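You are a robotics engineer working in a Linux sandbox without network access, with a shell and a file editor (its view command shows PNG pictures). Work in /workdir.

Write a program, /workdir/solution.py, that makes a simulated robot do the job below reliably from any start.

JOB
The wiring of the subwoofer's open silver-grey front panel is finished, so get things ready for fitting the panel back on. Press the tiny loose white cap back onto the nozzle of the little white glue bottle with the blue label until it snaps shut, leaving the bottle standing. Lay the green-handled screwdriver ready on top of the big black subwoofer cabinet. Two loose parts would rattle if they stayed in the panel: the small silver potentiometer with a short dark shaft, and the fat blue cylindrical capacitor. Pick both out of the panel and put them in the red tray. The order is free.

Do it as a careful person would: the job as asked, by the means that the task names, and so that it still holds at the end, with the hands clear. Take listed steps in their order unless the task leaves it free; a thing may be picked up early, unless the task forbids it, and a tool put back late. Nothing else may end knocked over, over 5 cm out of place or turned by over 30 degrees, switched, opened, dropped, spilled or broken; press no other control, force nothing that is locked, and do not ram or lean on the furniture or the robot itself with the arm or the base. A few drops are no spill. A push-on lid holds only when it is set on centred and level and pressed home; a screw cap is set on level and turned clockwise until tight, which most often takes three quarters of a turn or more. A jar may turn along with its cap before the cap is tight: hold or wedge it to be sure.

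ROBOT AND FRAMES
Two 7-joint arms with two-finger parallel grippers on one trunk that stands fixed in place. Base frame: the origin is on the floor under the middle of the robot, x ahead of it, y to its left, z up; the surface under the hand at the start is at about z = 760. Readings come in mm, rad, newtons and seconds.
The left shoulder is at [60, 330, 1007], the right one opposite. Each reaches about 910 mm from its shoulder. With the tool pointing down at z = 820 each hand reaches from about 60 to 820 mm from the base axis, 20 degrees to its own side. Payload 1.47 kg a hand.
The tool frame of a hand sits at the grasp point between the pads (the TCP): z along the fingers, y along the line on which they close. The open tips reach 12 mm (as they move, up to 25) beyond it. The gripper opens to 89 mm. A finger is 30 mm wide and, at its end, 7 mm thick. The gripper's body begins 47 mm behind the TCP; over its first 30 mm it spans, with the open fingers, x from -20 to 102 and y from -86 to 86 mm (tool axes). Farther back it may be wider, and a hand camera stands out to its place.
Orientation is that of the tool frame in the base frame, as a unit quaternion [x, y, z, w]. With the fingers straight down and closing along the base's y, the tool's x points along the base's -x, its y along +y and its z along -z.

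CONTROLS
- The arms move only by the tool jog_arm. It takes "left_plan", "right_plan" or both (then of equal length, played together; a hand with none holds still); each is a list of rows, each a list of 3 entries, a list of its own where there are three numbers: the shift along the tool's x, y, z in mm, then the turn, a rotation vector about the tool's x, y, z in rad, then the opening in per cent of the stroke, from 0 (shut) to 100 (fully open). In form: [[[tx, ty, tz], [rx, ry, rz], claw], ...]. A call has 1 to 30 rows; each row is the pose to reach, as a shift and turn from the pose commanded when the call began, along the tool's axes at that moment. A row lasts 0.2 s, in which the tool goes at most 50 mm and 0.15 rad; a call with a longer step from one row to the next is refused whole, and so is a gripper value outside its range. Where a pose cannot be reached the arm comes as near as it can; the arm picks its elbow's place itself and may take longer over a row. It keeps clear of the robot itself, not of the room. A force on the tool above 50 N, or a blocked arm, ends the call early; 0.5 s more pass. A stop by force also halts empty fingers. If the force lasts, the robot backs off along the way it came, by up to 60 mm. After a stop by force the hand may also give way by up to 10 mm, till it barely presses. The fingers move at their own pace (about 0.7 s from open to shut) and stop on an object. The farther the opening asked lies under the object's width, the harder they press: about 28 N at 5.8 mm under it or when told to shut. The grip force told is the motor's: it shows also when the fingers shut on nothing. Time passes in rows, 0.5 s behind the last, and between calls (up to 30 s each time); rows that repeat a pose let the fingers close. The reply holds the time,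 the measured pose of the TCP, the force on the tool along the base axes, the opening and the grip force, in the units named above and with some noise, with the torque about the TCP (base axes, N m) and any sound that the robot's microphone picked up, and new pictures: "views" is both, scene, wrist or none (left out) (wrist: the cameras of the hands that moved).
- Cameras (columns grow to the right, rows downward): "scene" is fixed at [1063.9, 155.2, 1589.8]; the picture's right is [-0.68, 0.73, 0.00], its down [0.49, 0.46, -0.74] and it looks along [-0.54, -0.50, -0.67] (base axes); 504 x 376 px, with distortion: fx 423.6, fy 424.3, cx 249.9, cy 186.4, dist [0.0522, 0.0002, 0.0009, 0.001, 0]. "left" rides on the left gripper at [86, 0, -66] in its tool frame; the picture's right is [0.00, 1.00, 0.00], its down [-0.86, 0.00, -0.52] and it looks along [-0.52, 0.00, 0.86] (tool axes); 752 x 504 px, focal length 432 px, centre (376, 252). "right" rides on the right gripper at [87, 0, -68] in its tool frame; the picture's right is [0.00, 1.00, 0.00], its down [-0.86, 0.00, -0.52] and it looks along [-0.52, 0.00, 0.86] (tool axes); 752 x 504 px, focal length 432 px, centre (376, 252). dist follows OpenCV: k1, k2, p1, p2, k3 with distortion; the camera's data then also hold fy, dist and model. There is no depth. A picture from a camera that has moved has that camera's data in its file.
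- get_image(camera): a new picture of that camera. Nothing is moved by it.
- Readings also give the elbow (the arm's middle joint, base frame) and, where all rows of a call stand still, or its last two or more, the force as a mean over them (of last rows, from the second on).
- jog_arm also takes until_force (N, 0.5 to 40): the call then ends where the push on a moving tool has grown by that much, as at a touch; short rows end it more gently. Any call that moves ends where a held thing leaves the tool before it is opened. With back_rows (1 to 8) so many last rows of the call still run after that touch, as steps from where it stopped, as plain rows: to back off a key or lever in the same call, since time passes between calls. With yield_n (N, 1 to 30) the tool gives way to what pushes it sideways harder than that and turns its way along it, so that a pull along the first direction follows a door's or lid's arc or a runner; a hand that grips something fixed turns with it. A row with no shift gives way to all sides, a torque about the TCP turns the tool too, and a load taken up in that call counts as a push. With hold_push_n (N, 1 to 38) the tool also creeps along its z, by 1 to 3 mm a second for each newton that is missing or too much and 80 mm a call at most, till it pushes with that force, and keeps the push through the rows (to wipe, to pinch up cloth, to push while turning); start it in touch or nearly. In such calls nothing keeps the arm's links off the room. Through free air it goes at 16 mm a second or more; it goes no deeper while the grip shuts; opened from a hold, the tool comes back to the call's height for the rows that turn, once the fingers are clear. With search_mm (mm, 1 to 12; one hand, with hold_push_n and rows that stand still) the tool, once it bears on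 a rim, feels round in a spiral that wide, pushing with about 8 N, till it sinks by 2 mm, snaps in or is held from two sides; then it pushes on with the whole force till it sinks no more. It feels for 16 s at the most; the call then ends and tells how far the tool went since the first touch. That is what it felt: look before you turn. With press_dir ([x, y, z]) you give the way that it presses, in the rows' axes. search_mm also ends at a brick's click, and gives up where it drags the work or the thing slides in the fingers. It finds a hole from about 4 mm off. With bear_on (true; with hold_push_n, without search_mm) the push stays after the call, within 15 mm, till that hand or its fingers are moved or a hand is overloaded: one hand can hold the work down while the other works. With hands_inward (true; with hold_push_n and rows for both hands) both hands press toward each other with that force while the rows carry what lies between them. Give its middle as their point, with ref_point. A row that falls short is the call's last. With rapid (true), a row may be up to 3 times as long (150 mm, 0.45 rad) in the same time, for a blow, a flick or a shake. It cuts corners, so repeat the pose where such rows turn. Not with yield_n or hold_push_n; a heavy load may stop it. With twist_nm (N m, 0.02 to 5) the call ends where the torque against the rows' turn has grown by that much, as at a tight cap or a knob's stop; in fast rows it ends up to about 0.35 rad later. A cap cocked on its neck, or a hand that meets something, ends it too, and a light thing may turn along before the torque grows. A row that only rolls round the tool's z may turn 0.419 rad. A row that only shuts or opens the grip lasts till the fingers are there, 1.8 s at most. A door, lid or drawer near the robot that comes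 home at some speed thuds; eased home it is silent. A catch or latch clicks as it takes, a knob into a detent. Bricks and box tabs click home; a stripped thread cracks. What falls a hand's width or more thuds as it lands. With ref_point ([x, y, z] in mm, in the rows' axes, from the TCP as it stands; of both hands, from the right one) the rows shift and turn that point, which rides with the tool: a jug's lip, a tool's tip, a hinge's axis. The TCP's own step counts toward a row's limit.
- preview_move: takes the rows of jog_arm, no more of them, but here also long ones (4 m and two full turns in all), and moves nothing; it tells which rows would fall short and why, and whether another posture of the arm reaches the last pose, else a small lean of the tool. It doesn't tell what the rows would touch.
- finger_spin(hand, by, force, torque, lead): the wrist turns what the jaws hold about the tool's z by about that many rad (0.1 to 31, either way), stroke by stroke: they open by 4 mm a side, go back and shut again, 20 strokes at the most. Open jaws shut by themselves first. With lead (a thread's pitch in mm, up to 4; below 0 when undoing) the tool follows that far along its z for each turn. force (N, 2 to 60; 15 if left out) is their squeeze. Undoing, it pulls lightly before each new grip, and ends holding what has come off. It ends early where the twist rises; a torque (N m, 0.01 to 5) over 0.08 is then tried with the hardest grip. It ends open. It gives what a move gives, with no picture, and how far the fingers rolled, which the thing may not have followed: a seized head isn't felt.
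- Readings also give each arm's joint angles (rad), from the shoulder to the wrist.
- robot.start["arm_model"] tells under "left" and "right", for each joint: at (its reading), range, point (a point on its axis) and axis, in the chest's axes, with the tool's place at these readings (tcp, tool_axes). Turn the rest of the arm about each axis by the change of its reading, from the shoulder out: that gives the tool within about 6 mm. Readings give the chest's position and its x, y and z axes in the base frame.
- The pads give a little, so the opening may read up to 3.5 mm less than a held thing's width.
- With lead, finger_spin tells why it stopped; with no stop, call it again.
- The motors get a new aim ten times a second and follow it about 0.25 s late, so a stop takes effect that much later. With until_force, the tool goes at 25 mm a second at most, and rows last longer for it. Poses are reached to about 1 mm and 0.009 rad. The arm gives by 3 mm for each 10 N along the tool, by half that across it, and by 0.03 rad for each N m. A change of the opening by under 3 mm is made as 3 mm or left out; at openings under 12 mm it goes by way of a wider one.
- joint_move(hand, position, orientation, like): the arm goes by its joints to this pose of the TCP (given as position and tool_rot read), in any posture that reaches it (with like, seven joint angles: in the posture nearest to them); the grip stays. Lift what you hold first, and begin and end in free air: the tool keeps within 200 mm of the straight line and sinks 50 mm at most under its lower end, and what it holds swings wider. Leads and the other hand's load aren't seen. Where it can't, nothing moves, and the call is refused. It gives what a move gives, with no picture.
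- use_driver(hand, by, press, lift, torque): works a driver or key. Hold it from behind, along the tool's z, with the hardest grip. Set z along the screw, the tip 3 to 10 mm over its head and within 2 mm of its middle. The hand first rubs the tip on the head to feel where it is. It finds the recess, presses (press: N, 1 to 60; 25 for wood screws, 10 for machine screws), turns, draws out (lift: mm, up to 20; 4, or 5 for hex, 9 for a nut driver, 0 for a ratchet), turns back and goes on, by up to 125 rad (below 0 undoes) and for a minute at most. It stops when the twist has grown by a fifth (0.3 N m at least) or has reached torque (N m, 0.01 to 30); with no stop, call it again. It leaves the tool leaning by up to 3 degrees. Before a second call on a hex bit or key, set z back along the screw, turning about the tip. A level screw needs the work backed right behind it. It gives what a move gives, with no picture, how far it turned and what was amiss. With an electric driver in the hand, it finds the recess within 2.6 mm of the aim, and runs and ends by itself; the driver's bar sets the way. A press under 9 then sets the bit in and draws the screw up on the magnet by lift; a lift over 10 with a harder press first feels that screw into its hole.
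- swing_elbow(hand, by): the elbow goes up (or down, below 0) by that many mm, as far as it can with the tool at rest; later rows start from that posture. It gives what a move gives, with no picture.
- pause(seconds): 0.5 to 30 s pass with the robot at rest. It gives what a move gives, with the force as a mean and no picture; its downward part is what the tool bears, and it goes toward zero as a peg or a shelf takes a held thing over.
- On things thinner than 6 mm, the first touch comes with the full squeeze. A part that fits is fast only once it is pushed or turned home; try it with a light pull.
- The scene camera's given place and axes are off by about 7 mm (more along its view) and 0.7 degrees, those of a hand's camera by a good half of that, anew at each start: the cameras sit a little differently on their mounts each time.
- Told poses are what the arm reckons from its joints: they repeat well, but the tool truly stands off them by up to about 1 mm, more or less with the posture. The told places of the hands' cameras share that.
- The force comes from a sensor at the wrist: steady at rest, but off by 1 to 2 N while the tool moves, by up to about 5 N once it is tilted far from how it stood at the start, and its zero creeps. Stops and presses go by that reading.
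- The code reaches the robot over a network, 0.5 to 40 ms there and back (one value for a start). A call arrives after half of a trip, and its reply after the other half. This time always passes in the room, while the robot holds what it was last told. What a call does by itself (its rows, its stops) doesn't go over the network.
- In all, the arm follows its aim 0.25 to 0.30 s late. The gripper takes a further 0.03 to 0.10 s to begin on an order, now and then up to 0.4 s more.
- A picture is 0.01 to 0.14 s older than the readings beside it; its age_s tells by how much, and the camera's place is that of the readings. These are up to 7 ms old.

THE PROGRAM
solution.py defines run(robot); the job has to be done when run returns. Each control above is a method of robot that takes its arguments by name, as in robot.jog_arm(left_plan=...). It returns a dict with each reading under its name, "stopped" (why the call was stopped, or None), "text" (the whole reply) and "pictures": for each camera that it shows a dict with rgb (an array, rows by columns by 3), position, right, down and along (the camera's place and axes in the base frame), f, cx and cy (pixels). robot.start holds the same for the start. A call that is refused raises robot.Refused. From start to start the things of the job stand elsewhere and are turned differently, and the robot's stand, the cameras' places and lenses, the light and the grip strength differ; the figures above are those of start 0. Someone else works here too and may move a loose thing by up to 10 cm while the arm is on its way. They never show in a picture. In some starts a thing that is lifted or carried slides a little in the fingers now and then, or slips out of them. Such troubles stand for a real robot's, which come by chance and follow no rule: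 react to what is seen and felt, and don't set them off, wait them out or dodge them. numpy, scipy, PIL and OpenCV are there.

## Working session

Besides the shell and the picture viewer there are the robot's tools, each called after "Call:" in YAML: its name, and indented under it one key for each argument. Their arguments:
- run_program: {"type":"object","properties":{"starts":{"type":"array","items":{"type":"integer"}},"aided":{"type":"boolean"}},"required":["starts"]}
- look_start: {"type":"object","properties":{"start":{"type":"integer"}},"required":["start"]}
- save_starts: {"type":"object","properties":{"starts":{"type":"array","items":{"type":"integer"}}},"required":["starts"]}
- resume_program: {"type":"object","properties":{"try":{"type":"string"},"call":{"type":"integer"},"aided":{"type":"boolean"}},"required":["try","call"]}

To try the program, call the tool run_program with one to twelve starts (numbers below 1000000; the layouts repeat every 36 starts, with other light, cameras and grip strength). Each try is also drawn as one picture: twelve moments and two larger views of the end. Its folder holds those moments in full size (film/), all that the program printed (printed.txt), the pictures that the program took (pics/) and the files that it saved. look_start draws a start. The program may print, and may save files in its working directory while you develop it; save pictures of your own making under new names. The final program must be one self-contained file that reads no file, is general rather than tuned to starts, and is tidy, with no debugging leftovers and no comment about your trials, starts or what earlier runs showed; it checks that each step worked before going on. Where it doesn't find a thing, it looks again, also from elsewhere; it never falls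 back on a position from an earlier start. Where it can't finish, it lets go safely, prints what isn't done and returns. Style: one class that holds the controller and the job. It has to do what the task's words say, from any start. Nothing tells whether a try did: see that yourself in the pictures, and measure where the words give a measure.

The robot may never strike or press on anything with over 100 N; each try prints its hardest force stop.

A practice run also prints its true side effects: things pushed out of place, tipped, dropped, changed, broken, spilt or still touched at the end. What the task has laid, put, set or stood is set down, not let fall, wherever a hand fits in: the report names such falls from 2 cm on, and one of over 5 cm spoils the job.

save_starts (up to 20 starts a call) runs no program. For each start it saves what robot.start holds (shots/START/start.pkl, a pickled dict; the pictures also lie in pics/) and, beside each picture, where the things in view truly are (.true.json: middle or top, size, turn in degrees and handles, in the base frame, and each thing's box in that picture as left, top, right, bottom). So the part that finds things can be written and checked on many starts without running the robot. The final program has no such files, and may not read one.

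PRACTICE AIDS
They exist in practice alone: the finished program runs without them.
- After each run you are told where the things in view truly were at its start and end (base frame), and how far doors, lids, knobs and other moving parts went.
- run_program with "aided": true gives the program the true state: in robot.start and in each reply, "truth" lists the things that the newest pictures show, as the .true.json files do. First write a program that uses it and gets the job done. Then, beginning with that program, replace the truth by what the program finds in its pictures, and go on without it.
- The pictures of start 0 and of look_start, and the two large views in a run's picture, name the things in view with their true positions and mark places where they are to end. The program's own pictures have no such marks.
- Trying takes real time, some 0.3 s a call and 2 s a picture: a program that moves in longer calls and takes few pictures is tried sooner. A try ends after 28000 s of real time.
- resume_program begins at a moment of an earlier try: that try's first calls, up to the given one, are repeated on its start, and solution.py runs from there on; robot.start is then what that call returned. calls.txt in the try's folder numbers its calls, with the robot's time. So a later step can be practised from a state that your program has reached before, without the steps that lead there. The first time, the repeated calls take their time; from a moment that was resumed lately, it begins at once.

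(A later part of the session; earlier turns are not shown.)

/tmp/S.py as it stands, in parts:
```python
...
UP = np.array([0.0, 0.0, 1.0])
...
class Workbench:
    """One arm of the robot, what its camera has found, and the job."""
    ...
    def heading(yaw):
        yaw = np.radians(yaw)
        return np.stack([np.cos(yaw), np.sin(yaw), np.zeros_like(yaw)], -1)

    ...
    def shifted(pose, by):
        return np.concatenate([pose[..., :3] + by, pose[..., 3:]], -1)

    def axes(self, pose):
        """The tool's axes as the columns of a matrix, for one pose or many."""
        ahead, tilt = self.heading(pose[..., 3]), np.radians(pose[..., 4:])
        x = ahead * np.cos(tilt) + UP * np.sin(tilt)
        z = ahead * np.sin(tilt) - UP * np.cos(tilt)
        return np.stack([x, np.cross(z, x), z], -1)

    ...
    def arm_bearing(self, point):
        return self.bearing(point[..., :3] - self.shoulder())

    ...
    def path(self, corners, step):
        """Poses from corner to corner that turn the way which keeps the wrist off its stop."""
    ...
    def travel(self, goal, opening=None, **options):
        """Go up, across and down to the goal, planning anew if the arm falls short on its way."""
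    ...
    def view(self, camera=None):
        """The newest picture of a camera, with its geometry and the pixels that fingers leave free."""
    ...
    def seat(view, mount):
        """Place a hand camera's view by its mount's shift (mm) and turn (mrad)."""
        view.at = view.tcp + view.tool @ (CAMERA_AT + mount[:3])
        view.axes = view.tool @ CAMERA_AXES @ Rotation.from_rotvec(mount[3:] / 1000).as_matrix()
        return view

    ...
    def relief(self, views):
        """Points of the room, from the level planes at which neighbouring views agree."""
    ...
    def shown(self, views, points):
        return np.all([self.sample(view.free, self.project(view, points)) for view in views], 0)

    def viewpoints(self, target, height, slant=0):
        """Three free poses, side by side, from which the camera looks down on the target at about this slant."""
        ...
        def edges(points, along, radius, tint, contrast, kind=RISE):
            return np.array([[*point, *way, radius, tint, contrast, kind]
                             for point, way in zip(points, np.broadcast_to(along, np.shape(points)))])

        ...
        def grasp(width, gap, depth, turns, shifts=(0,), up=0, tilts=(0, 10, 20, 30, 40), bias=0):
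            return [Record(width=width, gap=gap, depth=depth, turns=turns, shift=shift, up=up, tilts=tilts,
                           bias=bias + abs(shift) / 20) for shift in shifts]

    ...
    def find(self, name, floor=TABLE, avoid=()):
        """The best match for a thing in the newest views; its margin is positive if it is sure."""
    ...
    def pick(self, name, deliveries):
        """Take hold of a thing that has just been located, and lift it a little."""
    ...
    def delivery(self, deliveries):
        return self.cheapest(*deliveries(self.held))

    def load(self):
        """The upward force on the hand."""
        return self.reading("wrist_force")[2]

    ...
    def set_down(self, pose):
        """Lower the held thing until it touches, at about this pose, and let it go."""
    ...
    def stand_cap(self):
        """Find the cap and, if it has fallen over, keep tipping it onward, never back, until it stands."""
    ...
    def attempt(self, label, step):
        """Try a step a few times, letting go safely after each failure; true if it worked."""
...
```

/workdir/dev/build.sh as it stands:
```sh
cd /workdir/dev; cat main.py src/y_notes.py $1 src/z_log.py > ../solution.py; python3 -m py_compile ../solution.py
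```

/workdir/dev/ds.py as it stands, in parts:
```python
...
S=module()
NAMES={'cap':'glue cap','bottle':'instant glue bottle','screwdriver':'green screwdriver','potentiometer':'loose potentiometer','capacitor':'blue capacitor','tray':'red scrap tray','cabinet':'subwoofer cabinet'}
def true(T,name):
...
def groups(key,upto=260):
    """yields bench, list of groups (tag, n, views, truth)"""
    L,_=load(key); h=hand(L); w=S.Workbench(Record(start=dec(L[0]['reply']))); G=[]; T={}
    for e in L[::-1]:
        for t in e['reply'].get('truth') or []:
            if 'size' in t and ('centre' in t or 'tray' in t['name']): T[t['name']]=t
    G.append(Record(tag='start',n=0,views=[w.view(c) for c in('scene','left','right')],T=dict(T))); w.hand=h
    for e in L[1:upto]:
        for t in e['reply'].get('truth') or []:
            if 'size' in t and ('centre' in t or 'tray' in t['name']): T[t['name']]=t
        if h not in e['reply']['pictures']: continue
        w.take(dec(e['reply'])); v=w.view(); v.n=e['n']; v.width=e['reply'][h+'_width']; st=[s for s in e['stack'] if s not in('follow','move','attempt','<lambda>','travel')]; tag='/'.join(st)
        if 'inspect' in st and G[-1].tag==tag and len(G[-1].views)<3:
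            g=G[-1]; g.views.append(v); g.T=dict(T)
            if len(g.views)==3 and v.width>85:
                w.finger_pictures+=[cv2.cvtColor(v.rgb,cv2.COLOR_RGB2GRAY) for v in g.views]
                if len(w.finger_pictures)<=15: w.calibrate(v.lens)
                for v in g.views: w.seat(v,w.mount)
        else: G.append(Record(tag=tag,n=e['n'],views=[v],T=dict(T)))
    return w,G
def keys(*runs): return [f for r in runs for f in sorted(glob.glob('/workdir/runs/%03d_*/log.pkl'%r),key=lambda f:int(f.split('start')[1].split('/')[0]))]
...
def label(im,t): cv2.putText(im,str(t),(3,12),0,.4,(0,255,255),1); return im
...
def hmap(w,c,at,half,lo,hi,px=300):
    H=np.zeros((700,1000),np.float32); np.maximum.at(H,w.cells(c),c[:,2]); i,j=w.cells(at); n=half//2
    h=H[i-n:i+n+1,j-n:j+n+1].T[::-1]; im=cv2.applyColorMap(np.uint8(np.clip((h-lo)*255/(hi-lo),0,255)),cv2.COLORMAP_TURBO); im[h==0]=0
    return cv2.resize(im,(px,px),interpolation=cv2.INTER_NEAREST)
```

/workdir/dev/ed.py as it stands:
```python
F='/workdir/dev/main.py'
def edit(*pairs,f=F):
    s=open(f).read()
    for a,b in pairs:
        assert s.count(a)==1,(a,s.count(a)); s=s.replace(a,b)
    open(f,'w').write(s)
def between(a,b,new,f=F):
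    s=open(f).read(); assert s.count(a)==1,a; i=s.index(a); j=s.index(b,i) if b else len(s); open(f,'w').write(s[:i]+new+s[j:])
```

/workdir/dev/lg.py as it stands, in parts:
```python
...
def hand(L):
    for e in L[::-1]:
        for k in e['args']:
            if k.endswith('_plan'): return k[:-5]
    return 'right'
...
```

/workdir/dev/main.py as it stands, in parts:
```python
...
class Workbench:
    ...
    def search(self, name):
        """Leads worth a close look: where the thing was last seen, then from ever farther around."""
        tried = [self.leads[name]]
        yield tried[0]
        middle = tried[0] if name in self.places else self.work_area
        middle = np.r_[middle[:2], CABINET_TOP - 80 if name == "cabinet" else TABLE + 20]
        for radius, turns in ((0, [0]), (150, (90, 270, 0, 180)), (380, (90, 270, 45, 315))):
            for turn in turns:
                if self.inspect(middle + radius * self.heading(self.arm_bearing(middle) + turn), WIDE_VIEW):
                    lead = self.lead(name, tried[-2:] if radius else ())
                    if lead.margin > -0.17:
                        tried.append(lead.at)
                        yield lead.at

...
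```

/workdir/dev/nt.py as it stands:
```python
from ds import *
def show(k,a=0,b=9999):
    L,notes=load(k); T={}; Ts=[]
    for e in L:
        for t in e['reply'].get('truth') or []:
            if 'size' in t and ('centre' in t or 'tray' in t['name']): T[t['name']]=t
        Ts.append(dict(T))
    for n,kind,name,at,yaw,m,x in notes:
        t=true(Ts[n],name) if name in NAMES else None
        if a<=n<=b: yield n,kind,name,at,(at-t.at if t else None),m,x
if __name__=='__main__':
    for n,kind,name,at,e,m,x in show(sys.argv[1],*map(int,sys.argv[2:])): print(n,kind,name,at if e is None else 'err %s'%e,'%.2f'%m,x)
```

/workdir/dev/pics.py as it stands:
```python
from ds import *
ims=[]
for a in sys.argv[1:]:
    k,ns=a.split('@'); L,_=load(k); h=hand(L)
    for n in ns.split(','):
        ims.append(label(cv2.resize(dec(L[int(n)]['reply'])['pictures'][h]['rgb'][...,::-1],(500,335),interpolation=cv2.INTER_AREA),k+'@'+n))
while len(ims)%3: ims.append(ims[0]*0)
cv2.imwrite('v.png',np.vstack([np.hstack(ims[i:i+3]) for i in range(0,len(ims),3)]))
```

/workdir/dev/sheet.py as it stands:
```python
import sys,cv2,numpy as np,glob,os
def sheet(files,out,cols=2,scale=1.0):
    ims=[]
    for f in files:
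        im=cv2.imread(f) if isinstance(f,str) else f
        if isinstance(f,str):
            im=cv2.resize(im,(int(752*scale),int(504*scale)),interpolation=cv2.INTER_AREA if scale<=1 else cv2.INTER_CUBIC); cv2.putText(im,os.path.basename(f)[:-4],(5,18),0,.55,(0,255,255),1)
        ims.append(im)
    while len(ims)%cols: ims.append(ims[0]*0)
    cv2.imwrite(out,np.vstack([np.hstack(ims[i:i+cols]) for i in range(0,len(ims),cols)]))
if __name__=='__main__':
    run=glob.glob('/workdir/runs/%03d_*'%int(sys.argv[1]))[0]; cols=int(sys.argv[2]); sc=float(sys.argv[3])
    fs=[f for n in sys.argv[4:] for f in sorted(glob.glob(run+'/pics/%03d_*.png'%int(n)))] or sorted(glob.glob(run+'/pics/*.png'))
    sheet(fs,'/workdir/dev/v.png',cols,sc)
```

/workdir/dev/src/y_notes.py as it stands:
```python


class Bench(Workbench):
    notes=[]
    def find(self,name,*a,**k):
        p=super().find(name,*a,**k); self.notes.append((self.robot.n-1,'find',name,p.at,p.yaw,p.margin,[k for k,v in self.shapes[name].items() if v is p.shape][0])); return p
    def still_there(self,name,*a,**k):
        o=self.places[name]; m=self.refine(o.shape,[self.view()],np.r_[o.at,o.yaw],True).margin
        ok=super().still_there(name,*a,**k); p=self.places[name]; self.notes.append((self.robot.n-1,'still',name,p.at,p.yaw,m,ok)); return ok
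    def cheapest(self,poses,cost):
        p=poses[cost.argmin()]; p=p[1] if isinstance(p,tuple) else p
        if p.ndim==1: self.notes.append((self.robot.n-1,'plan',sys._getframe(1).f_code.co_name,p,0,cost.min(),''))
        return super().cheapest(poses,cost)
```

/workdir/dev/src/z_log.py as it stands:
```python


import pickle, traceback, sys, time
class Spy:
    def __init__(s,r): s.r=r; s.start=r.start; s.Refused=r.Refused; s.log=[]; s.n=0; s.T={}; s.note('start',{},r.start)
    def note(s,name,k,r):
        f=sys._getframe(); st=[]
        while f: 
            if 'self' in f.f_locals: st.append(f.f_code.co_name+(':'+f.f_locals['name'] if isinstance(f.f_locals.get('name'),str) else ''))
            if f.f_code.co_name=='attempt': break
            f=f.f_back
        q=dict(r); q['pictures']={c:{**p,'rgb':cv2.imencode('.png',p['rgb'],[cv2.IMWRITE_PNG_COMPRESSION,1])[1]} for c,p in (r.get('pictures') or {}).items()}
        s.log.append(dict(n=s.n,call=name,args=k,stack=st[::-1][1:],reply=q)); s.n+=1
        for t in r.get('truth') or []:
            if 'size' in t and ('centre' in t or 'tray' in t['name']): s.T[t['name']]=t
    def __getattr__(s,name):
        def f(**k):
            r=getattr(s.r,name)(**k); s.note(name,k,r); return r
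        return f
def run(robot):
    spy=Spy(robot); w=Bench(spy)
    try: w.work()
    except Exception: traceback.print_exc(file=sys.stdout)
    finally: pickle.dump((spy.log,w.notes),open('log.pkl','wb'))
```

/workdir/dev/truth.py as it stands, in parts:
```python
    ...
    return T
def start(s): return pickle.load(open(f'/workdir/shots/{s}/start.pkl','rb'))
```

```bash
cd /workdir/dev && cat > t12.py <<'E'
from nt import *
for k in keys(14,15,16,17,19,20,22,25):
    try: N=list(show(k,0,22))
    except Exception as e: continue
    c=[(n,round(float(m),2),None if e is None else int(np.linalg.norm(e[:2]))) for n,kind,name,at,e,m,x in N if name=='cabinet']
    print(k.split('/')[-2][1:].replace('_start',':'),c,end='; ')
E
python3 t12.py; python3 - <<'E'
import cv2,numpy as np
d='/workdir/runs/025_start244833/pics/'
a=[cv2.imread(d+'000_%s.png'%c) for c in('scene','right')]
cv2.imwrite('/workdir/dev/v.png',np.hstack([cv2.resize(a[0],(676,504)),a[1]]))
E
```

```text
14:0 [(0, 0.04, 17), (6, 0.16, 0)]; 14:1 [(0, 0.05, 8), (6, 0.12, 1)]; 14:4 [(0, -0.01, 23), (6, 0.15, 3)]; 14:7 [(0, -0.03, 4), (6, 0.09, 1)]; 14:9 [(0, 0.03, 9), (6, 0.12, 5)]; 14:14 [(0, 0.11, 13), (6, 0.1, 2)]; 15:0 [(0, 0.04, 17), (6, 0.15, 1)]; 15:1 [(0, 0.05, 8), (6, 0.09, 4)]; 15:2 [(0, 0.08, 7), (6, 0.15, 1)]; 15:3 [(0, 0.13, 6), (6, 0.12, 1)]; 15:4 [(0, -0.01, 23), (6, 0.15, 1)]; 15:5 [(0, 0.15, 6), (6, 0.1, 1)]; 15:6 [(0, 0.09, 4), (6, 0.13, 1)]; 15:7 [(0, -0.03, 4), (6, 0.08, 0)]; 15:9 [(0, 0.03, 9), (6, 0.13, 1)]; 16:2 [(0, 0.08, 7), (6, 0.15, 2)]; 16:5 [(0, 0.15, 6), (6, 0.09, 2)]; 16:7 [(0, -0.03, 4), (6, 0.1, 1)]; 16:9 [(0, 0.03, 9), (6, 0.11, 4)]; 16:16 [(0, -0.04, 22), (6, 0.11, 2)]; 16:17 [(0, 0.02, 3), (6, 0.1, 4)]; 17:3 [(0, 0.13, 6), (6, 0.12, 0)]; 17:8 [(0, 0.08, 9), (6, 0.11, 1)];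 17:10 [(0, -0.22, 705), (6, -0.23, 969), (10, 0.15, 1), (14, 0.16, 1)]; 17:18 [(0, 0.02, 13), (6, 0.12, 4)]; 17:19 [(0, 0.09, 5), (6, 0.1, 0)]; 17:20 [(0, 0.08, 3), (6, 0.11, 2)]; 19:43205 [(0, -0.2, 732), (8, -0.24, 822), (12, -0.25, 532), (16, -0.21, 743), (20, -0.18, 642)]; 19:79210 [(0, -0.17, 16), (6, 0.16, 3)]; 20:0 [(0, 0.04, 17), (6, 0.15, 2)]; 20:1 [(0, 0.05, 8), (6, 0.11, 2)]; 20:5 [(0, 0.15, 6), (6, 0.12, 2)]; 22:93612 [(0, 0.03, 11), (6, 0.11, 2)]; 22:100813 [(0, -0.03, 7), (6, 0.12, 2)]; 22:108014 [(0, 0.11, 15), (6, 0.15, 2)]; 22:115215 [(0, 0.06, 14), (6, 0.1, 4)]; 22:122416 [(0, 0.12, 3), (6, 0.14, 1)]; 22:129617 [(0, 0.04, 7), (6, 0.15, 1)]; 22:136818 [(0, 0.07, 6), (6, 0.12, 2)]; 22:144019 [(0, 0.02, 16), (6, 0.15, 2)]; 22:151220 [(0, 0.06, 15), (6, 0.14, 1)]; 22:158421 [(0, 0.08, 12), (6, 0.14, 2)]; 22:165622 [(0, 0.1, 9), (6, 0.17, 3)]; 22:172823 [(0, 0.13, 7), (6, 0.18, 1)]; 25:79210 [(0, -0.17, 16), (6, 0.18, 1)]; 25:172823 [(0, 0.13, 7), (6, 0.18, 1)]; 25:230431 [(0, 0.1, 14), (6, 0.14, 1)]; 25:237632 [(0, -0.02, 25), (6, 0.14, 2)]; 25:244833 [(0, -0.21, 497), (6, -0.19, 253), (10, -0.22, 563), (14, -0.13, 44), (18, 0.15, 2)]; 25:252034 [(0, -0.01, 16), (6, 0.12, 3)]; 25:259235 [(0, 0.03, 5), (6, 0.11, 2)]; 25:266436 [(0, 0.1, 7), (6, 0.17, 2)]; 25:273637 [(0, 0.06, 5), (6, 0.14, 2)]; 25:280838 [(0, -0.01, 2), (6, 0.18, 3)]; 25:288039 [(0, 0.11, 2), (6, 0.12, 1)]; 25:295240 [(0, 0.0, 14), (6, 0.18, 0)]; 
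```

View /workdir/dev/v.png

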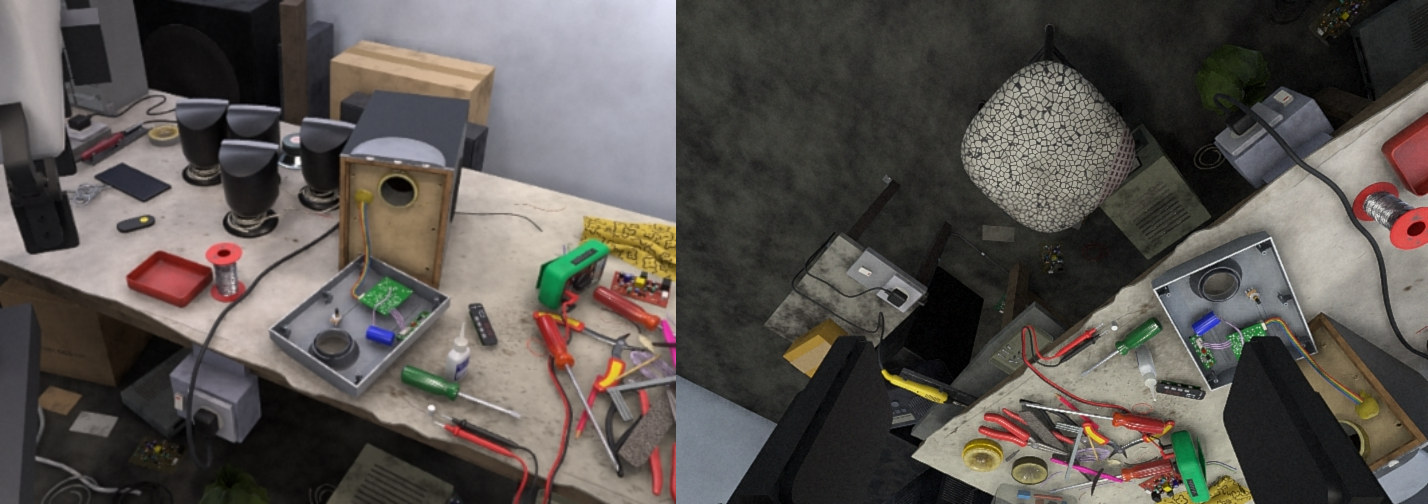

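```bash
cd /workdir/dev && ls ../shots/0 ../shots/0/pics && cat > t13.py <<'E'
from ds import *
import json
from multiprocessing import Pool
def one(s):
    st=pickle.load(open(f'/workdir/shots/{s}/start.pkl','rb')); w=S.Workbench(Record(start=st,Refused=KeyError))
    T={}
    for f in glob.glob(f'/workdir/shots/{s}/pics/*.true.json'):
        j=json.load(open(f)); j=j['things'] if isinstance(j,dict) else j
        for t in j:
            if 'centre' in t: T[t['name']]=t
    cab=true(T,'cabinet')
    w.views=[w.view(c) for c in st['pictures']]
    first={n:w.find(n) for n in("cabinet","capacitor","screwdriver","tray")}
    wt=[np.clip(p.margin+.15,.01,.1) for p in first.values()]; wt[0]=0
    area=np.average([p.at for p in first.values()],0,wt)
    w.hand='left' if area[1]>50 else 'right'
    pts=cab.at+w.shapes['cabinet']['upright'].edges[:,:3]@S.Rotation.from_rotvec(cab.yaw*S.UP,degrees=True).as_matrix().T
    mid=np.r_[area[:2],S.CABINET_TOP-80]; out=[]
    for radius,turns in((0,[0]),(150,(90,270,0,180)),(380,(90,270,45,315))):
        for turn in turns:
            try: p=w.viewpoints(mid+radius*w.heading(w.arm_bearing(mid)+turn),S.WIDE_VIEW)[0]
            except KeyError: out.append(' --'); continue
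            v=w.seat(Record(tcp=p[:3],tool=w.axes(p),lens=w.views[1].lens,free=w.views[1].free),np.zeros(6))
            out.append('%3d'%(100*w.shown([v],pts).mean()))
    return '%2d %s cab %s area %s m %.2f | %s'%(s,w.hand[0],cab.at[:2],area[:2].round(),first['cabinet'].margin,' '.join(out))
if __name__=='__main__':
    with Pool(4) as P:
        for l in sorted(P.map(one,range(36)),key=lambda l:l[5:]): print(l)
E
time python3 t13.py
```

```text
../shots/0:
pics
start.pkl

../shots/0/pics:
000_left.json
000_left.png
000_left.true.json
000_right.json
000_right.png
000_right.true.json
000_scene.json
000_scene.png
000_scene.true.json
 5 r cab [ 673. -276.] area [ 368. -266.] m 0.15 |  17  30  46  69   0   0   5  15  63
26 r cab [ 823. -276.] area [ 510. -225.] m 0.03 |  18  21  27  69   0   0  17   5  80
29 r cab [ 823. -276.] area [ 516. -247.] m -0.03 |  17  25  28  69   0   0   6  19  75
 2 r cab [ 823. -276.] area [ 516. -317.] m 0.08 |  13  39  36  67   0   0   0  53  32
20 r cab [ 823. -276.] area [ 519. -263.] m 0.08 |  15  31  32  69   0   0   0  25  64
21 r cab [ 823. -276.] area [ 519. -264.] m 0.15 |  15  30  32  69   0   0   0  25  64
 0 r cab [ 823. -276.] area [ 523. -234.] m 0.04 |  21  25  31  75   0   0  13  11  76
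19 r cab [ 823. -326.] area [ 518. -310.] m 0.09 |  14  30  30  68   0   0   0  34  46
11 r cab [ 873. -326.] area [ 571. -323.] m 0.02 |  14  35  32  71   0   0   0  40  40
23 r cab [ 923. -276.] area [ 605. -175.] m -0.03 |  23   9  23  76   0   0  39   0  92
 4 r cab [ 923. -276.] area [ 611. -258.] m -0.01 |  13  27  23  68   0   0   0  36  86
10 r cab [ 923. -276.] area [ 770. -454.] m -0.11 |  75  78  27  86  25  92   0  81   0
22 l cab [777. 457.] area [513. 306.] m 0.13 |  28  32  19  92   0  38   0  85   3
 7 l cab [777. 457.] area [554. 247.] m -0.03 |  46  56   5  67   0  84   0  90   0
25 l cab [777. 457.] area [560. 255.] m 0.07 |  47  59  10  68   0  82   0  88   0
24 l cab [777. 457.] area [563. 255.] m 0.00 |  48  59  10  68   0  82   0  86   0
12 l cab [812. 422.] area [460. 342.] m 0.11 |   0  11  14  52   0   0   0  71  30
34 l cab [812. 422.] area [518. 274.] m 0.04 |  18  21   9  78   0  32   0  92   2
27 l cab [812. 422.] area [524. 270.] m -0.00 |  21  23  10  81   0  38   0  92   1
 9 l cab [812. 422.] area [544. 280.] m 0.03 |  30  31  19  92   0  39   0  86   1
 8 l cab [812. 422.] area [546. 255.] m 0.08 |  34  31  13  82   0  51   0  92   0
 6 l cab [812. 422.] area [553. 251.] m 0.09 |  38  36  11  81   0  55   0  92   0
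14 l cab [812. 422.] area [563. 231.] m 0.11 |  39  43   7  73   0  73   0  94   0
32 l cab [812. 422.] area [566. 229.] m 0.12 |  40  44   7  73   0  76   0  94   0
16 l cab [812. 422.] area [576. 234.] m -0.04 |  43  51  10  73   0  76   0  89   0
30 l cab [812. 422.] area [579. 232.] m 0.13 |  43  52  10  72   0  77   0  93   0
 3 l cab [812. 422.] area [587. 218.] m 0.13 |  46  59   6  63   0  85   0  93   0
35 l cab [812. 422.] area [587. 219.] m 0.04 |  46  59   7  63   0  85   0  93   0
 1 l cab [812. 422.] area [588. 217.] m 0.05 |  46  59   6  63   0  85   0  93   0
18 l cab [812. 422.] area [589. 219.] m 0.02 |  46  59   9  63   0  85   0  93   0
33 l cab [812. 422.] area [591. 221.] m 0.08 |  48  59  10  67   0  85   0  92   0
31 l cab [848. 387.] area [756.  99.] m 0.07 |  55 100   0  15  44  92   0  25   0
13 l cab [848. 387.] area [762.  78.] m -0.01 |  44  93   0   9  48  92   0  14   0
15 l cab [848. 387.] area [813.  54.] m 0.06 |  30  69   0   3  50  90   0  --  --
17 l cab [883. 351.] area [635. 159.] m 0.02 |  40  51   0  73   0  82   0  97   0
28 l cab [883. 351.] area [653. 142.] m 0.07 |  50  63   0  64   1 100   0  85   0
real	0m52.804s
user	1m42.850s
sys	0m1.095s
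```

```bash
cd /workdir/dev && python3 - <<'E'
from ed import *
edit(("(150, (90, 270, 0, 180))","(150, (0, 90, 270, 180))"))
E
python3 lg.py 25:252034 74 84 'silver front panel' | cut -c1-200; python3 lg.py 25:252034 74 84 'loose potentiometer' | cut -c60-200; python3 nt.py 25:252034 70 84; python3 pics.py 25:252034@74,76,96
```

```text
74 173 confirm:potent/inspect [553.6 218.5 942.1] [-0.3  0.5  1. ] 88.7   P (array([656., 208., 785.]), -60.0, 175)
75 179 travel/cross_to [622.9 233.6 910.5] [-0.6  0.3  0.8] 24.8    (array([656., 208., 785.]), -60.0, 175)
76 181 pick:potentiom/travel [621.9 232.4 846.8] [-0.1  0.3  0.5] 24.8   P (array([656., 208., 785.]), -60.0, 175)
77 183 put_in_tray:po/pick:potentiom [622.7 232.9 829.8] [-0.4  0.1  0.8] 24.8    (array([656., 208., 785.]), -60.0, 175)
78 187 put_in_tray:po/pick:potentiom [622.6 231.5 799.8] [-0.4 -0.3  3. ] 25.2    (array([656., 208., 785.]), -60.0, 175)
79 188 pick:potentiom/set_opening [622.8 231.7 799.9] [ 0.6 -1.   3.4] 15.6    (array([653., 211., 785.]), -60.0, 175)
80 191 put_in_tray:po/pick:potentiom [622.9 231.9 838.6] [-0.1  0.1  0.6] 15.6    (array([652., 212., 785.]), -61.0, 175)
81 192 cross_to/rise_to [622.5 232.4 911.7] [-0.1  0.3  0.4] 15.6    (array([652., 212., 785.]), -61.0, 175)
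82 196 travel/cross_to [376.7 456.5 961.3] [ 0.  -0.2  0.2] 15.6    
83 198 put_in_tray:po/travel [377.5 457.4 962.1] [0.1 0.1 0.1] 15.6   P 
84 200 travel/cross_to [367.3 435.7 911.3] [0.  0.4 0.6] 15.6    (array([652., 212., 785.]), -61.0, 175)
5  1. ] 88.7   P (array([624., 234., 783.]), -45.0, 5)
 24.8    (array([624., 234., 783.]), -45.0, 5)
  0.5] 24.8   P (array([624., 234., 783.]), -45.0, 5)
0.4  0.1  0.8] 24.8    (array([624., 234., 783.]), -45.0, 5)
0.4 -0.3  3. ] 25.2    (array([624., 234., 783.]), -45.0, 5)
 -1.   3.4] 15.6    (array([624., 233., 783.]), -48.0, 4)
0.1  0.1  0.6] 15.6    (array([624., 234., 822.]), -48.0, 4)
] 15.6    (array([623., 234., 895.]), -48.0, 4)
 15.6    (array([377., 455., 944.]), -169.0, 5)
.1] 15.6   P (array([378., 456., 945.]), -168.0, 5)
.6    (array([368., 435., 894.]), -135.0, 4)
70 find tray err [-1.5  3.1 13. ] 0.15 upright
74 find potentiometer err [-1.7 -0.6 -0. ] 0.14 upright
74 plan plan_grasp [622.2 233.1 801.6  46.7  30. ] 11.50 
76 still potentiometer err [-1.2 -1.3 -3.3] -0.07 True
83 still tray err [-0.9  0.4 13. ] 0.09 True
83 plan delivery [367.3 435.5 794.7 318.9  30. ] 4.80 
```

View /workdir/dev/v.png

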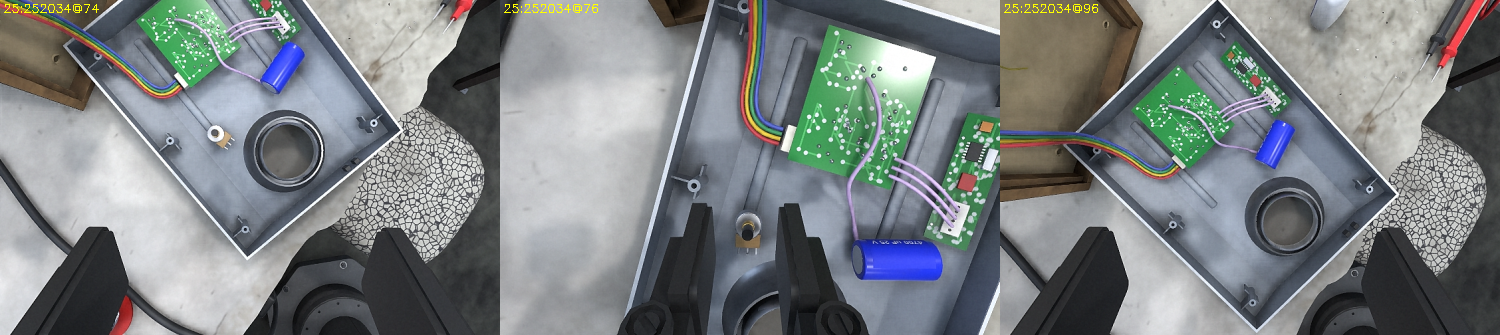

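```bash
cd /workdir/dev && grep -n -A3 'rest=4.85' main_v3.py main_v3_wip.py main.py | cut -c1-170; cat src/x_drop.py src/x_cap.py; python3 nt.py 24:201627 14 200 | grep -v "still\|bottle" | cut -c1-100 | head -50
```

```text
main_v3.py:569:                    rest=4.85, mark=(LIGHT, 3, 3 * UP), turns=half_round, slack=1.8, sure=0.77, reach=3,
main_v3.py-570-                    grasps=grasp(9.7, 17, 3.3, [0], [10], tilts=[0]) + grasp(9.7, 17, 3.3, by_sides)
main_v3.py-571-                    + grasp(13.4, 21, 3.3, by_ends)),
main_v3.py-572-                "inverted": shape(
--
main_v3_wip.py:541:                    rest=4.85, mark=(LIGHT, 3, 3 * UP), turns=half_round, slack=1.8, sure=0.77, reach=3,
main_v3_wip.py-542-                    grasps=grasp(9.7, 17, 3.3, [0], [10], tilts=[0]) + grasp(9.7, 17, 3.3, by_sides)
main_v3_wip.py-543-                    + grasp(13.4, 21, 3.3, by_ends)),
main_v3_wip.py-544-                "inverted": shape(
--
main.py:576:                    rest=4.85, mark=(LIGHT, 3, 3 * UP), turns=half_round, slack=1.8, sure=0.77, reach=3,
main.py-577-                    grasps=grasp(9.7, 17, 3.3, [0], [10], tilts=[0]) + grasp(9.7, 17, 3.3, by_sides)
main.py-578-                    + grasp(13.4, 21, 3.3, by_ends)),
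main.py-579-                "inverted": shape(


class Bench(Bench):
    WHICH=('cap','screwdriver','potentiometer','capacitor'); due=None
    def follow(self,poses,**k):
        if self.due is None:
            rng=np.random.default_rng(int(self.robot.start['pictures']['scene']['rgb'].sum()))
            self.due={n:int(rng.integers(1,6)) for n in self.WHICH}
        r=super().follow(poses,**k)
        if self.held and self.held.name in self.due:
            self.due[self.held.name]-=1
            if self.due[self.held.name]==0:
                keep=dict(self.readings); print('DROP',self.held.name,self.robot.n,self.in_room(self.held.grip).round())
                self.set_opening(float(self.reading('width'))+4); self.set_opening(0); self.readings['pictures']=keep['pictures']
        return r


class Bench(Bench):
    first=True
    def work(self):
        self.attempt('survey',self.survey); print('done',self.attempt('cap',self.cap_bottle))
        for g in self.shapes['potentiometer']['upright'].grasps[:1]: g.bias=100
        print('done',self.attempt('pot',partial(self.put_in_tray,'potentiometer')))
    def pick(self,name,d):
        super().pick(name,d); R=Rotation.from_quat(self.reading('tool_rot')).inv()
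        if name=='cap' and self.first:
            rng=np.random.default_rng(int(self.robot.start['pictures']['left']['rgb'].sum())); e=rng.uniform(2,4.5)*self.heading(rng.uniform(0,360)); print('aside',e.round(1))
            self.held.grip=self.held.grip+R.apply(e); self.first=False
18 find cap err [ 0.2 -0.1  0.3] 0.13 upright
18 plan plan_grasp [692.7  30.8 790.2 285.   30. ] 5.75 
35 find cap err [-0.3  0.1 -0.5] 0.12 lying
35 plan plan_grasp [705.2  30.6 789.7 289.2  20. ] 86.93 
41 plan delivery [693.8  27.3 791.5 -70.4  20. ] 78.50 
52 find cap err [ 0.1  0.5 -0.5] 0.12 lying
52 plan plan_grasp [694.6  28.  789.6  19.2  20. ] 72.97 
58 plan delivery [694.3  28.3 792.1 -25.4  20. ] 67.29 
69 find cap err [ 0.1 -0.1 -0.5] 0.13 lying
69 plan plan_grasp [694.9  26.1 788.4 -25.8  10. ] 74.34 
75 plan delivery [695.4  27.8 790.8 -25.4  10. ] 68.93 
86 find cap err [-0.2  0.8 -0.5] 0.13 lying
86 plan plan_grasp [693.1  32.  790.  -24.3  30. ] 87.02 
92 plan delivery [690.9  29.9 792.4 -25.4  30. ] 76.13 
103 find cap err [ 0.1  0.  -0.5] 0.13 lying
103 plan plan_grasp [691.4  29.4 790.  -26.2  30. ] 74.15 
109 plan delivery [691.1  26.4 792.2  49.6  30. ] 70.05 
120 find cap err [ 0.2  0.3 -0.5] 0.12 lying
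120 plan plan_grasp [699.7  36.9 786.4  49.4   0. ] 23.15 
126 plan delivery [683.2  17.1 785.5  49.6  65. ] 12.43 
137 find cap err [0.3 0.4 0.3] 0.13 upright
137 plan plan_grasp [689.3  28.4 790.2 270.   30. ] 4.52 
143 plan delivery [803.5  80.  884.6 -18.6  30. ] 1.60 
166 find screwdriver err [ 0.9 -1.2  1. ] 0.21 lying
166 plan plan_grasp [718.1  64.1 790.6 322.9  20. ] 8.71 
179 find screwdriver err [1.6 0.  1. ] 0.21 lying
179 plan plan_grasp [694.   66.2 790.6 312.7  20. ] 7.69 
185 plan delivery [ 791.5  432.6 1023.3   27.2   20. ] 0.75 
195 find screwdriver err [-0.3  0.8  1. ] 0.23 lying
199 find tray err [-1.6  2.8 13. ] 0.10 upright
```

```bash
cd /workdir/dev && python3 - <<'E'
from ed import *
edit(("grasp(9.7, 17, 3.3, [0], [10], tilts=[0])","grasp(9.7, 17, 3.3, by_sides, [10], tilts=[0])"))
E
cat src/x_roll.py; ls ../runs | grep -E '^02[134]' | tr '\n' ' '
```

```text
class Bench(Bench):
    def work(self):
        self.attempt('survey',self.survey); self.locate('bottle'); self.stand_cap()
        up=self.shapes['cap']['upright']; g=up.grasps; up.grasps=self.shapes['cap']['inverted'].grasps
        self.pick('cap',self.home_poses); up.grasps=g; pose=self.delivery(self.home_poses)
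        self.travel(self.shifted(pose,25*UP)); self.set_down(pose)
        print('done',self.attempt('cap',self.cap_bottle))
    def locate(self,name):
        if name=='cap' and 'cap' in self.touched:
            ok=self.confirm(name,self.leads[name]); t=self.robot.T['glue cap']; print(self.robot.n,t['centre'],t['tilt'],self.notes[-1][-1],'%.2f'%self.notes[-1][-2])
            if not ok: raise LookupError('lost')
            return self.places[name]
        return super().locate(name)
021_start0 021_start1 021_start14 021_start22 021_start27 021_start5 023_start129617 023_start172823 023_start180024 023_start5 024_start187225 024_start194426 024_start201627 024_start208828 024_start216029 024_start223230 
```

```bash
cd /workdir/dev && cat > src/x_roll.py <<'E'


class Bench(Bench):
    def work(self):
        self.attempt('survey',self.survey); self.locate('bottle'); self.stand_cap()
        up=self.shapes['cap']['upright']; g=up.grasps; up.grasps=self.shapes['cap']['inverted'].grasps
        self.pick('cap',self.home_poses); up.grasps=g; pose=self.delivery(self.home_poses)
        self.travel(self.shifted(pose,25*UP)); self.set_down(pose)
        print('done',self.attempt('cap',self.cap_bottle))
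    def locate(self,name):
        p=super().locate(name)
        if name=='cap' and 'cap' in self.touched:
            t=self.robot.T['glue cap']; print(self.robot.n,t['centre'],t['tilt'],self.notes[-1][-1],'%.2f'%self.notes[-1][-2])
        return p
E
sh build.sh src/x_roll.py; for s in 0 1 14 22 27 5; do echo $s; cat ../runs/021_start$s/printed.txt | tail -3; done
```

```text
0
41 [460.0, -470.0, 765.0] 90 lying 0.03
60 [462.0, -475.0, 766.0] 0 upright 0.11
done True
1
75 [691.0, 26.0, 765.0] 90 lying 0.12
92 [690.0, 25.0, 766.0] 0 upright 0.14
done True
14
76 [691.0, 26.0, 765.0] 90 lying 0.07
93 [691.0, 26.0, 766.0] 0 upright 0.14
done True
22
74 [656.0, 66.0, 765.0] 90 lying 0.12
91 [653.0, 64.0, 766.0] 0 upright 0.13
done True
27
76 [690.0, 27.0, 765.0] 90 lying 0.12
93 [689.0, 25.0, 766.0] 0 upright 0.14
done True
5
101 [309.0, -474.0, 766.0] 180 inverted 0.15
cap: the arm does not reach that far
done False
```

Call:
run_program:
  starts: [5,201627,79210,13,22,19]
  aided: true

```text
start 5: the program ran to its end; ended at 379 s after 144 calls; force stops 0; side effects: none; picture: runs/026_start5/film.png
truly, at the start (base frame, mm): instant glue bottle middle [427.0, -474.0, 811.0], turned 54.0 degrees; green screwdriver middle [350.0, -495.0, 774.0], turned -90.0 degrees; subwoofer cabinet middle [673.0, -276.0, 880.0], turned -78.0 degrees; loose potentiometer middle [406.0, -276.0, 783.0], turned -90.0 degrees; red scrap tray top [370.0, 20.0, 763.0], turned -90.0 degrees; blue capacitor middle [394.0, -357.0, 784.0], turned 0.0 degrees; red solder spool middle [392.0, -78.0, 800.0], turned 110.0 degrees; lilac signal wire middle [427.0, -366.0, 796.0]; ribbon cable wire middle [511.0, -275.0, 833.0]; ribbon cable wire middle [507.0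, -269.0, 831.0]; lilac signal wire middle [432.0, -367.0, 796.0]; ribbon cable wire middle [510.0, -273.0, 832.0]; ribbon cable wire middle [509.0, -271.0, 831.0]; lilac signal wire middle [436.0, -368.0, 797.0]
truly, at the end (base frame, mm): instant glue bottle middle [426.0, -473.0, 811.0], turned 54.0 degrees; green screwdriver middle [350.0, -495.0, 774.0], turned -90.0 degrees; subwoofer cabinet middle [673.0, -276.0, 880.0], turned -78.0 degrees; loose potentiometer middle [406.0, -276.0, 783.0], turned -90.0 degrees; red scrap tray top [370.0, 20.0, 763.0], turned -90.0 degrees; blue capacitor middle [394.0, -357.0, 784.0], turned 0.0 degrees; glue cap middle [426.0, -473.0, 858.0], turned 104.0 degrees; black test probe middle [307.0, -538.0, 766.0], turned 80.0 degrees; red test probe middle [287.0, -531.0, 766.0], turned 85.0 degrees; spare player module middle [504.0, -483.0, 769.0], turned -55.0 degrees; red test lead middle [376.0, -617.0, 754.0]; cross-head screwdriver middle [440.0, -635.0, 776.0], turned -148.0 degrees; black test lead middle [370.0, -624.0, 752.0]; lilac signal wire middle [436.0, -368.0, 797.0]; lilac signal wire middle [432.0, -367.0, 796.0]; lilac signal wire middle [427.0, -366.0, 796.0]
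45 [310.0, -470.0, 765.0] 90 lying 0.07
cap: the fingers met something beside the cap
58 [310.0, -470.0, 765.0] 90 lying 0.07
79 [311.0, -473.0, 766.0] 180 inverted 0.14
99 [307.0, -474.0, 765.0] 90 lying 0.08
119 [310.0, -475.0, 766.0] 0 upright 0.12
done True

start 201627: the program ran to its end; ended at 209 s after 86 calls; force stops 0; side effects: none; picture: runs/026_start201627/film.png
truly, at the start (base frame, mm): instant glue bottle middle [805.0, 79.0, 811.0], turned -173.0 degrees; green screwdriver middle [739.0, 39.0, 774.0], turned -45.0 degrees; subwoofer cabinet middle [812.0, 422.0, 880.0], turned -32.0 degrees; loose potentiometer middle [624.0, 234.0, 783.0], turned -45.0 degrees; red scrap tray top [389.0, 417.0, 763.0], turned -45.0 degrees; blue capacitor middle [672.0, 168.0, 784.0], turned 45.0 degrees
truly, at the end (base frame, mm): instant glue bottle middle [806.0, 79.0, 811.0], turned -173.0 degrees; green screwdriver middle [739.0, 39.0, 774.0], turned -45.0 degrees; subwoofer cabinet middle [812.0, 422.0, 880.0], turned -32.0 degrees; loose potentiometer middle [624.0, 234.0, 783.0], turned -45.0 degrees; red scrap tray top [389.0, 417.0, 763.0], turned -45.0 degrees; blue capacitor middle [672.0, 168.0, 784.0], turned 45.0 degrees; glue cap middle [806.0, 79.0, 858.0], turned -64.0 degrees; lilac signal wire middle [702.0, 185.0, 796.0]; lilac signal wire middle [706.0, 187.0, 796.0]; lilac signal wire middle [710.0, 190.0, 797.0]; black test probe middle [740.0, -21.0, 766.0], turned 135.0 degrees; red test probe middle [724.0, -28.0, 766.0], turned 132.0 degrees; spare player module middle [839.0, 157.0, 769.0], turned -10.0 degrees; lilac wire middle [693.0, 222.0, 792.0]; lilac wire end middle [663.0, 181.0, 773.0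], turned -121.0 degrees; silver front panel middle [656.0, 208.0, 785.0], turned -60.0 degrees
43 [692.0, 30.0, 765.0] 90 lying 0.12
61 [690.0, 30.0, 766.0] 0 upright 0.13
done True

start 79210: the program ran to its end; ended at 200 s after 82 calls; force stops 0; side effects: none; picture: runs/026_start79210/film.png
truly, at the start (base frame, mm): instant glue bottle middle [655.0, -500.0, 811.0], turned 29.0 degrees; green screwdriver middle [600.0, -495.0, 774.0], turned -90.0 degrees; subwoofer cabinet middle [923.0, -276.0, 880.0], turned -78.0 degrees; loose potentiometer middle [656.0, -276.0, 783.0], turned -90.0 degrees; red scrap tray top [620.0, 20.0, 763.0], turned -90.0 degrees; blue capacitor middle [644.0, -357.0, 784.0], turned 0.0 degrees; red solder spool middle [642.0, -78.0, 800.0], turned 110.0 degrees
truly, at the end (base frame, mm): instant glue bottle middle [656.0, -501.0, 811.0], turned 28.0 degrees; green screwdriver middle [600.0, -495.0, 774.0], turned -90.0 degrees; subwoofer cabinet middle [923.0, -276.0, 880.0], turned -78.0 degrees; loose potentiometer middle [656.0, -276.0, 783.0], turned -90.0 degrees; red scrap tray top [620.0, 20.0, 763.0], turned -90.0 degrees; blue capacitor middle [644.0, -357.0, 784.0], turned 0.0 degrees; glue cap middle [656.0, -501.0, 858.0], turned 106.0 degrees; black test probe middle [557.0, -539.0, 766.0], turned 82.0 degrees; red test probe middle [541.0, -533.0, 766.0], turned 83.0 degrees; lilac signal wire middle [677.0, -366.0, 796.0]; lilac signal wire middle [682.0, -367.0, 796.0]; lilac signal wire middle [686.0, -369.0, 797.0]; red test lead middle [627.0, -618.0, 754.0]; black test lead middle [620.0, -624.0, 753.0]; spare player module middle [754.0, -483.0, 769.0], turned -55.0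 degrees; lilac wire end middle [647.0, -341.0, 773.0], turned -166.0 degrees
40 [559.0, -470.0, 765.0] 90 lying 0.11
60 [557.0, -474.0, 766.0] 0 upright 0.14
done True

start 13: the program ran to its end; ended at 46 s after 18 calls; force stops 0; side effects: none; picture: runs/026_start13/film.png
truly, at the start (base frame, mm): instant glue bottle middle [826.0, 46.0, 811.0], turned -112.0 degrees; green screwdriver middle [774.0, 4.0, 774.0], turned -45.0 degrees; subwoofer cabinet middle [848.0, 387.0, 880.0], turned -32.0 degrees; loose potentiometer middle [659.0, 198.0, 783.0], turned -45.0 degrees; red scrap tray top [424.0, 382.0, 763.0], turned -45.0 degrees; blue capacitor middle [708.0, 133.0, 784.0], turned 45.0 degrees
truly, at the end (base frame, mm): instant glue bottle middle [826.0, 46.0, 811.0], turned -112.0 degrees; green screwdriver middle [774.0, 4.0, 774.0], turned -45.0 degrees; subwoofer cabinet middle [848.0, 387.0, 880.0], turned -32.0 degrees; loose potentiometer middle [659.0, 198.0, 783.0], turned -45.0 degrees; red scrap tray top [424.0, 382.0, 763.0], turned -45.0 degrees; blue capacitor middle [708.0, 133.0, 784.0], turned 45.0 degrees; glue cap middle [728.0, -7.0, 766.0], turned -45.0 degrees; red test probe middle [760.0, -62.0, 766.0], turned 135.0 degrees; black test probe middle [774.0, -55.0, 766.0], turned 135.0 degrees; lilac signal wire middle [738.0, 150.0, 796.0]; lilac signal wire middle [742.0, 152.0, 796.0]; lilac signal wire middle [746.0, 154.0, 797.0]; silver front panel middle [691.0, 173.0, 785.0], turned -60.0 degrees; lilac wire middle [729.0, 187.0, 792.0]; red test lead middle [879.0, -63.0, 755.0]; black test lead middle [879.0, -70.0, 754.0]
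Traceback (most recent call last):
  File "solution.py", line 1160, in run
    try: w.work()
         ~~~~~~^^
  File "solution.py", line 1131, in work
    self.pick('cap',self.home_poses); up.grasps=g; pose=self.delivery(self.home_poses)
    ~~~~~~~~~^^^^^^^^^^^^^^^^^^^^^^^
  File "solution.py", line 827, in pick
    before, (grasp, pose) = self.places[name], self.plan_grasp(name, deliveries)
                                               ~~~~~~~~~~~~~~~^^^^^^^^^^^^^^^^^^
  File "solution.py", line 823, in plan_grasp
    return self.cheapest(choices, np.hstack(costs))
           ~~~~~~~~~~~~~^^^^^^^^^^^^^^^^^^^^^^^^^^^
  File "solution.py", line 1124, in cheapest
    return super().cheapest(poses,cost)
           ~~~~~~~~~~~~~~~~^^^^^^^^^^^^
  File "solution.py", line 211, in cheapest
    raise self.robot.Refused("no free pose is within reach")
Refused: no free pose is within reach

start 22: the program ran to its end; ended at 214 s after 89 calls; force stops 0; side effects: none; picture: runs/026_start22/film.png
truly, at the start (base frame, mm): instant glue bottle middle [735.0, 154.0, 811.0], turned -36.0 degrees; green screwdriver middle [704.0, 75.0, 774.0], turned -45.0 degrees; subwoofer cabinet middle [777.0, 457.0, 880.0], turned -32.0 degrees; loose potentiometer middle [588.0, 269.0, 783.0], turned -45.0 degrees; red scrap tray top [353.0, 453.0, 763.0], turned -45.0 degrees; blue capacitor middle [637.0, 204.0, 784.0], turned 45.0 degrees
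truly, at the end (base frame, mm): instant glue bottle middle [735.0, 154.0, 811.0], turned -36.0 degrees; green screwdriver middle [704.0, 75.0, 774.0], turned -45.0 degrees; subwoofer cabinet middle [777.0, 457.0, 880.0], turned -32.0 degrees; loose potentiometer middle [588.0, 269.0, 783.0], turned -45.0 degrees; blue capacitor middle [637.0, 204.0, 784.0], turned 45.0 degrees; glue cap middle [735.0, 154.0, 858.0], turned -41.0 degrees; lilac signal wire middle [667.0, 220.0, 796.0]; lilac signal wire middle [671.0, 223.0, 796.0]; lilac signal wire middle [675.0, 225.0, 797.0]; lilac wire middle [658.0, 257.0, 792.0]; lilac wire end middle [628.0, 216.0, 773.0], turned -121.0 degrees; silver front panel middle [620.0, 244.0, 785.0], turned -60.0 degrees; spare player module middle [804.0, 192.0, 769.0], turned -10.0 degrees; ribbon cable wire middle [662.0, 344.0, 833.0]; ribbon cable wire middle [660.0, 345.0, 832.0]; ribbon cable wire middle [655.0, 345.0, 831.0]
40 [658.0, 63.0, 765.0] 90 lying 0.12
60 [656.0, 65.0, 766.0] 0 upright 0.13
done True

start 19: the program ran to its end; ended at 341 s after 138 calls; force stops 0; side effects: none; picture: runs/026_start19/film.png
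truly, at the start (base frame, mm): instant glue bottle middle [556.0, -511.0, 811.0], turned 169.0 degrees; green screwdriver middle [500.0, -545.0, 774.0], turned -90.0 degrees; subwoofer cabinet middle [823.0, -326.0, 880.0], turned -78.0 degrees; loose potentiometer middle [556.0, -326.0, 783.0], turned -90.0 degrees; red scrap tray top [520.0, -30.0, 763.0], turned -90.0 degrees; blue capacitor middle [544.0, -407.0, 784.0], turned 0.0 degrees; red solder spool middle [542.0, -128.0, 800.0], turned 110.0 degrees; red scrap tray middle [520.0, -30.0, 772.0], turned -90.0 degrees
truly, at the end (base frame, mm): instant glue bottle middle [557.0, -510.0, 811.0], turned 169.0 degrees; green screwdriver middle [500.0, -545.0, 774.0], turned -90.0 degrees; subwoofer cabinet middle [823.0, -326.0, 880.0], turned -78.0 degrees; loose potentiometer middle [556.0, -326.0, 783.0], turned -90.0 degrees; red scrap tray top [520.0, -30.0, 763.0], turned -90.0 degrees; blue capacitor middle [544.0, -407.0, 784.0], turned 0.0 degrees; glue cap middle [557.0, -510.0, 858.0], turned 88.0 degrees; lilac signal wire middle [577.0, -416.0, 796.0]; lilac signal wire middle [582.0, -417.0, 796.0]; lilac signal wire middle [586.0, -418.0, 797.0]; lilac wire middle [597.0, -384.0, 792.0]; silver front panel middle [561.0, -367.0, 785.0], turned -105.0 degrees; black test probe middle [461.0, -589.0, 766.0], turned 83.0 degrees; red test probe middle [442.0, -583.0, 766.0], turned 89.0 degrees; spare player module middle [654.0, -533.0, 769.0], turned -55.0 degrees; ribbon cable wire middle [661.0, -325.0, 833.0]
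47 [461.0, -520.0, 765.0] 90 lying 0.12
64 [457.0, -522.0, 766.0] 180 inverted 0.15
83 [460.0, -521.0, 765.0] 90 lying 0.12
102 [455.0, -523.0, 766.0] 0 upright 0.14
done True
```

```bash
cd /workdir/dev && cat > t14.py <<'E'
from ds import *
def bench(k,upto=19):
    fn='/tmp/cl_%s.pkl'%k.replace(':','_')
    if os.path.exists(fn): 
        d=pickle.load(open(fn,'rb')); w=S.Workbench(Record(start=d['start'],Refused=KeyError)); w.cloud=d['cloud']; w.hand=d['hand']; T=d['T']
    else:
        w,G=groups(k,upto); w.robot.Refused=KeyError
        for g in G[1:]:
            if len(g.views)==3: w.cloud=np.vstack([w.cloud[~w.shown(g.views,w.cloud)],w.relief(g.views)])
        T=G[-1].T; pickle.dump(dict(start=w.robot.start,cloud=w.cloud,hand=w.hand,T=T),open(fn,'wb'))
    for n,s in(('cap','upright'),('bottle','open'),('cabinet','upright')):
        w.places[n]=true(T,n); w.places[n].shape=w.shapes[n][s]
    return w
KS=['26:13','26:5','25:230431','26:22','25:172823','25:266436']
if __name__=='__main__':
    ims=[]
    for k in KS:
        w=bench(k); c=w.places['cabinet']; mid=c.at-258*w.heading(c.yaw)
        ims.append(label(hmap(w,w.cloud,mid,300,745,800,450),k))
    cv2.imwrite('v.png',np.vstack([np.hstack(ims[:3]),np.hstack(ims[3:])]))
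E
python3 t14.py
```

```text
(no output)
```

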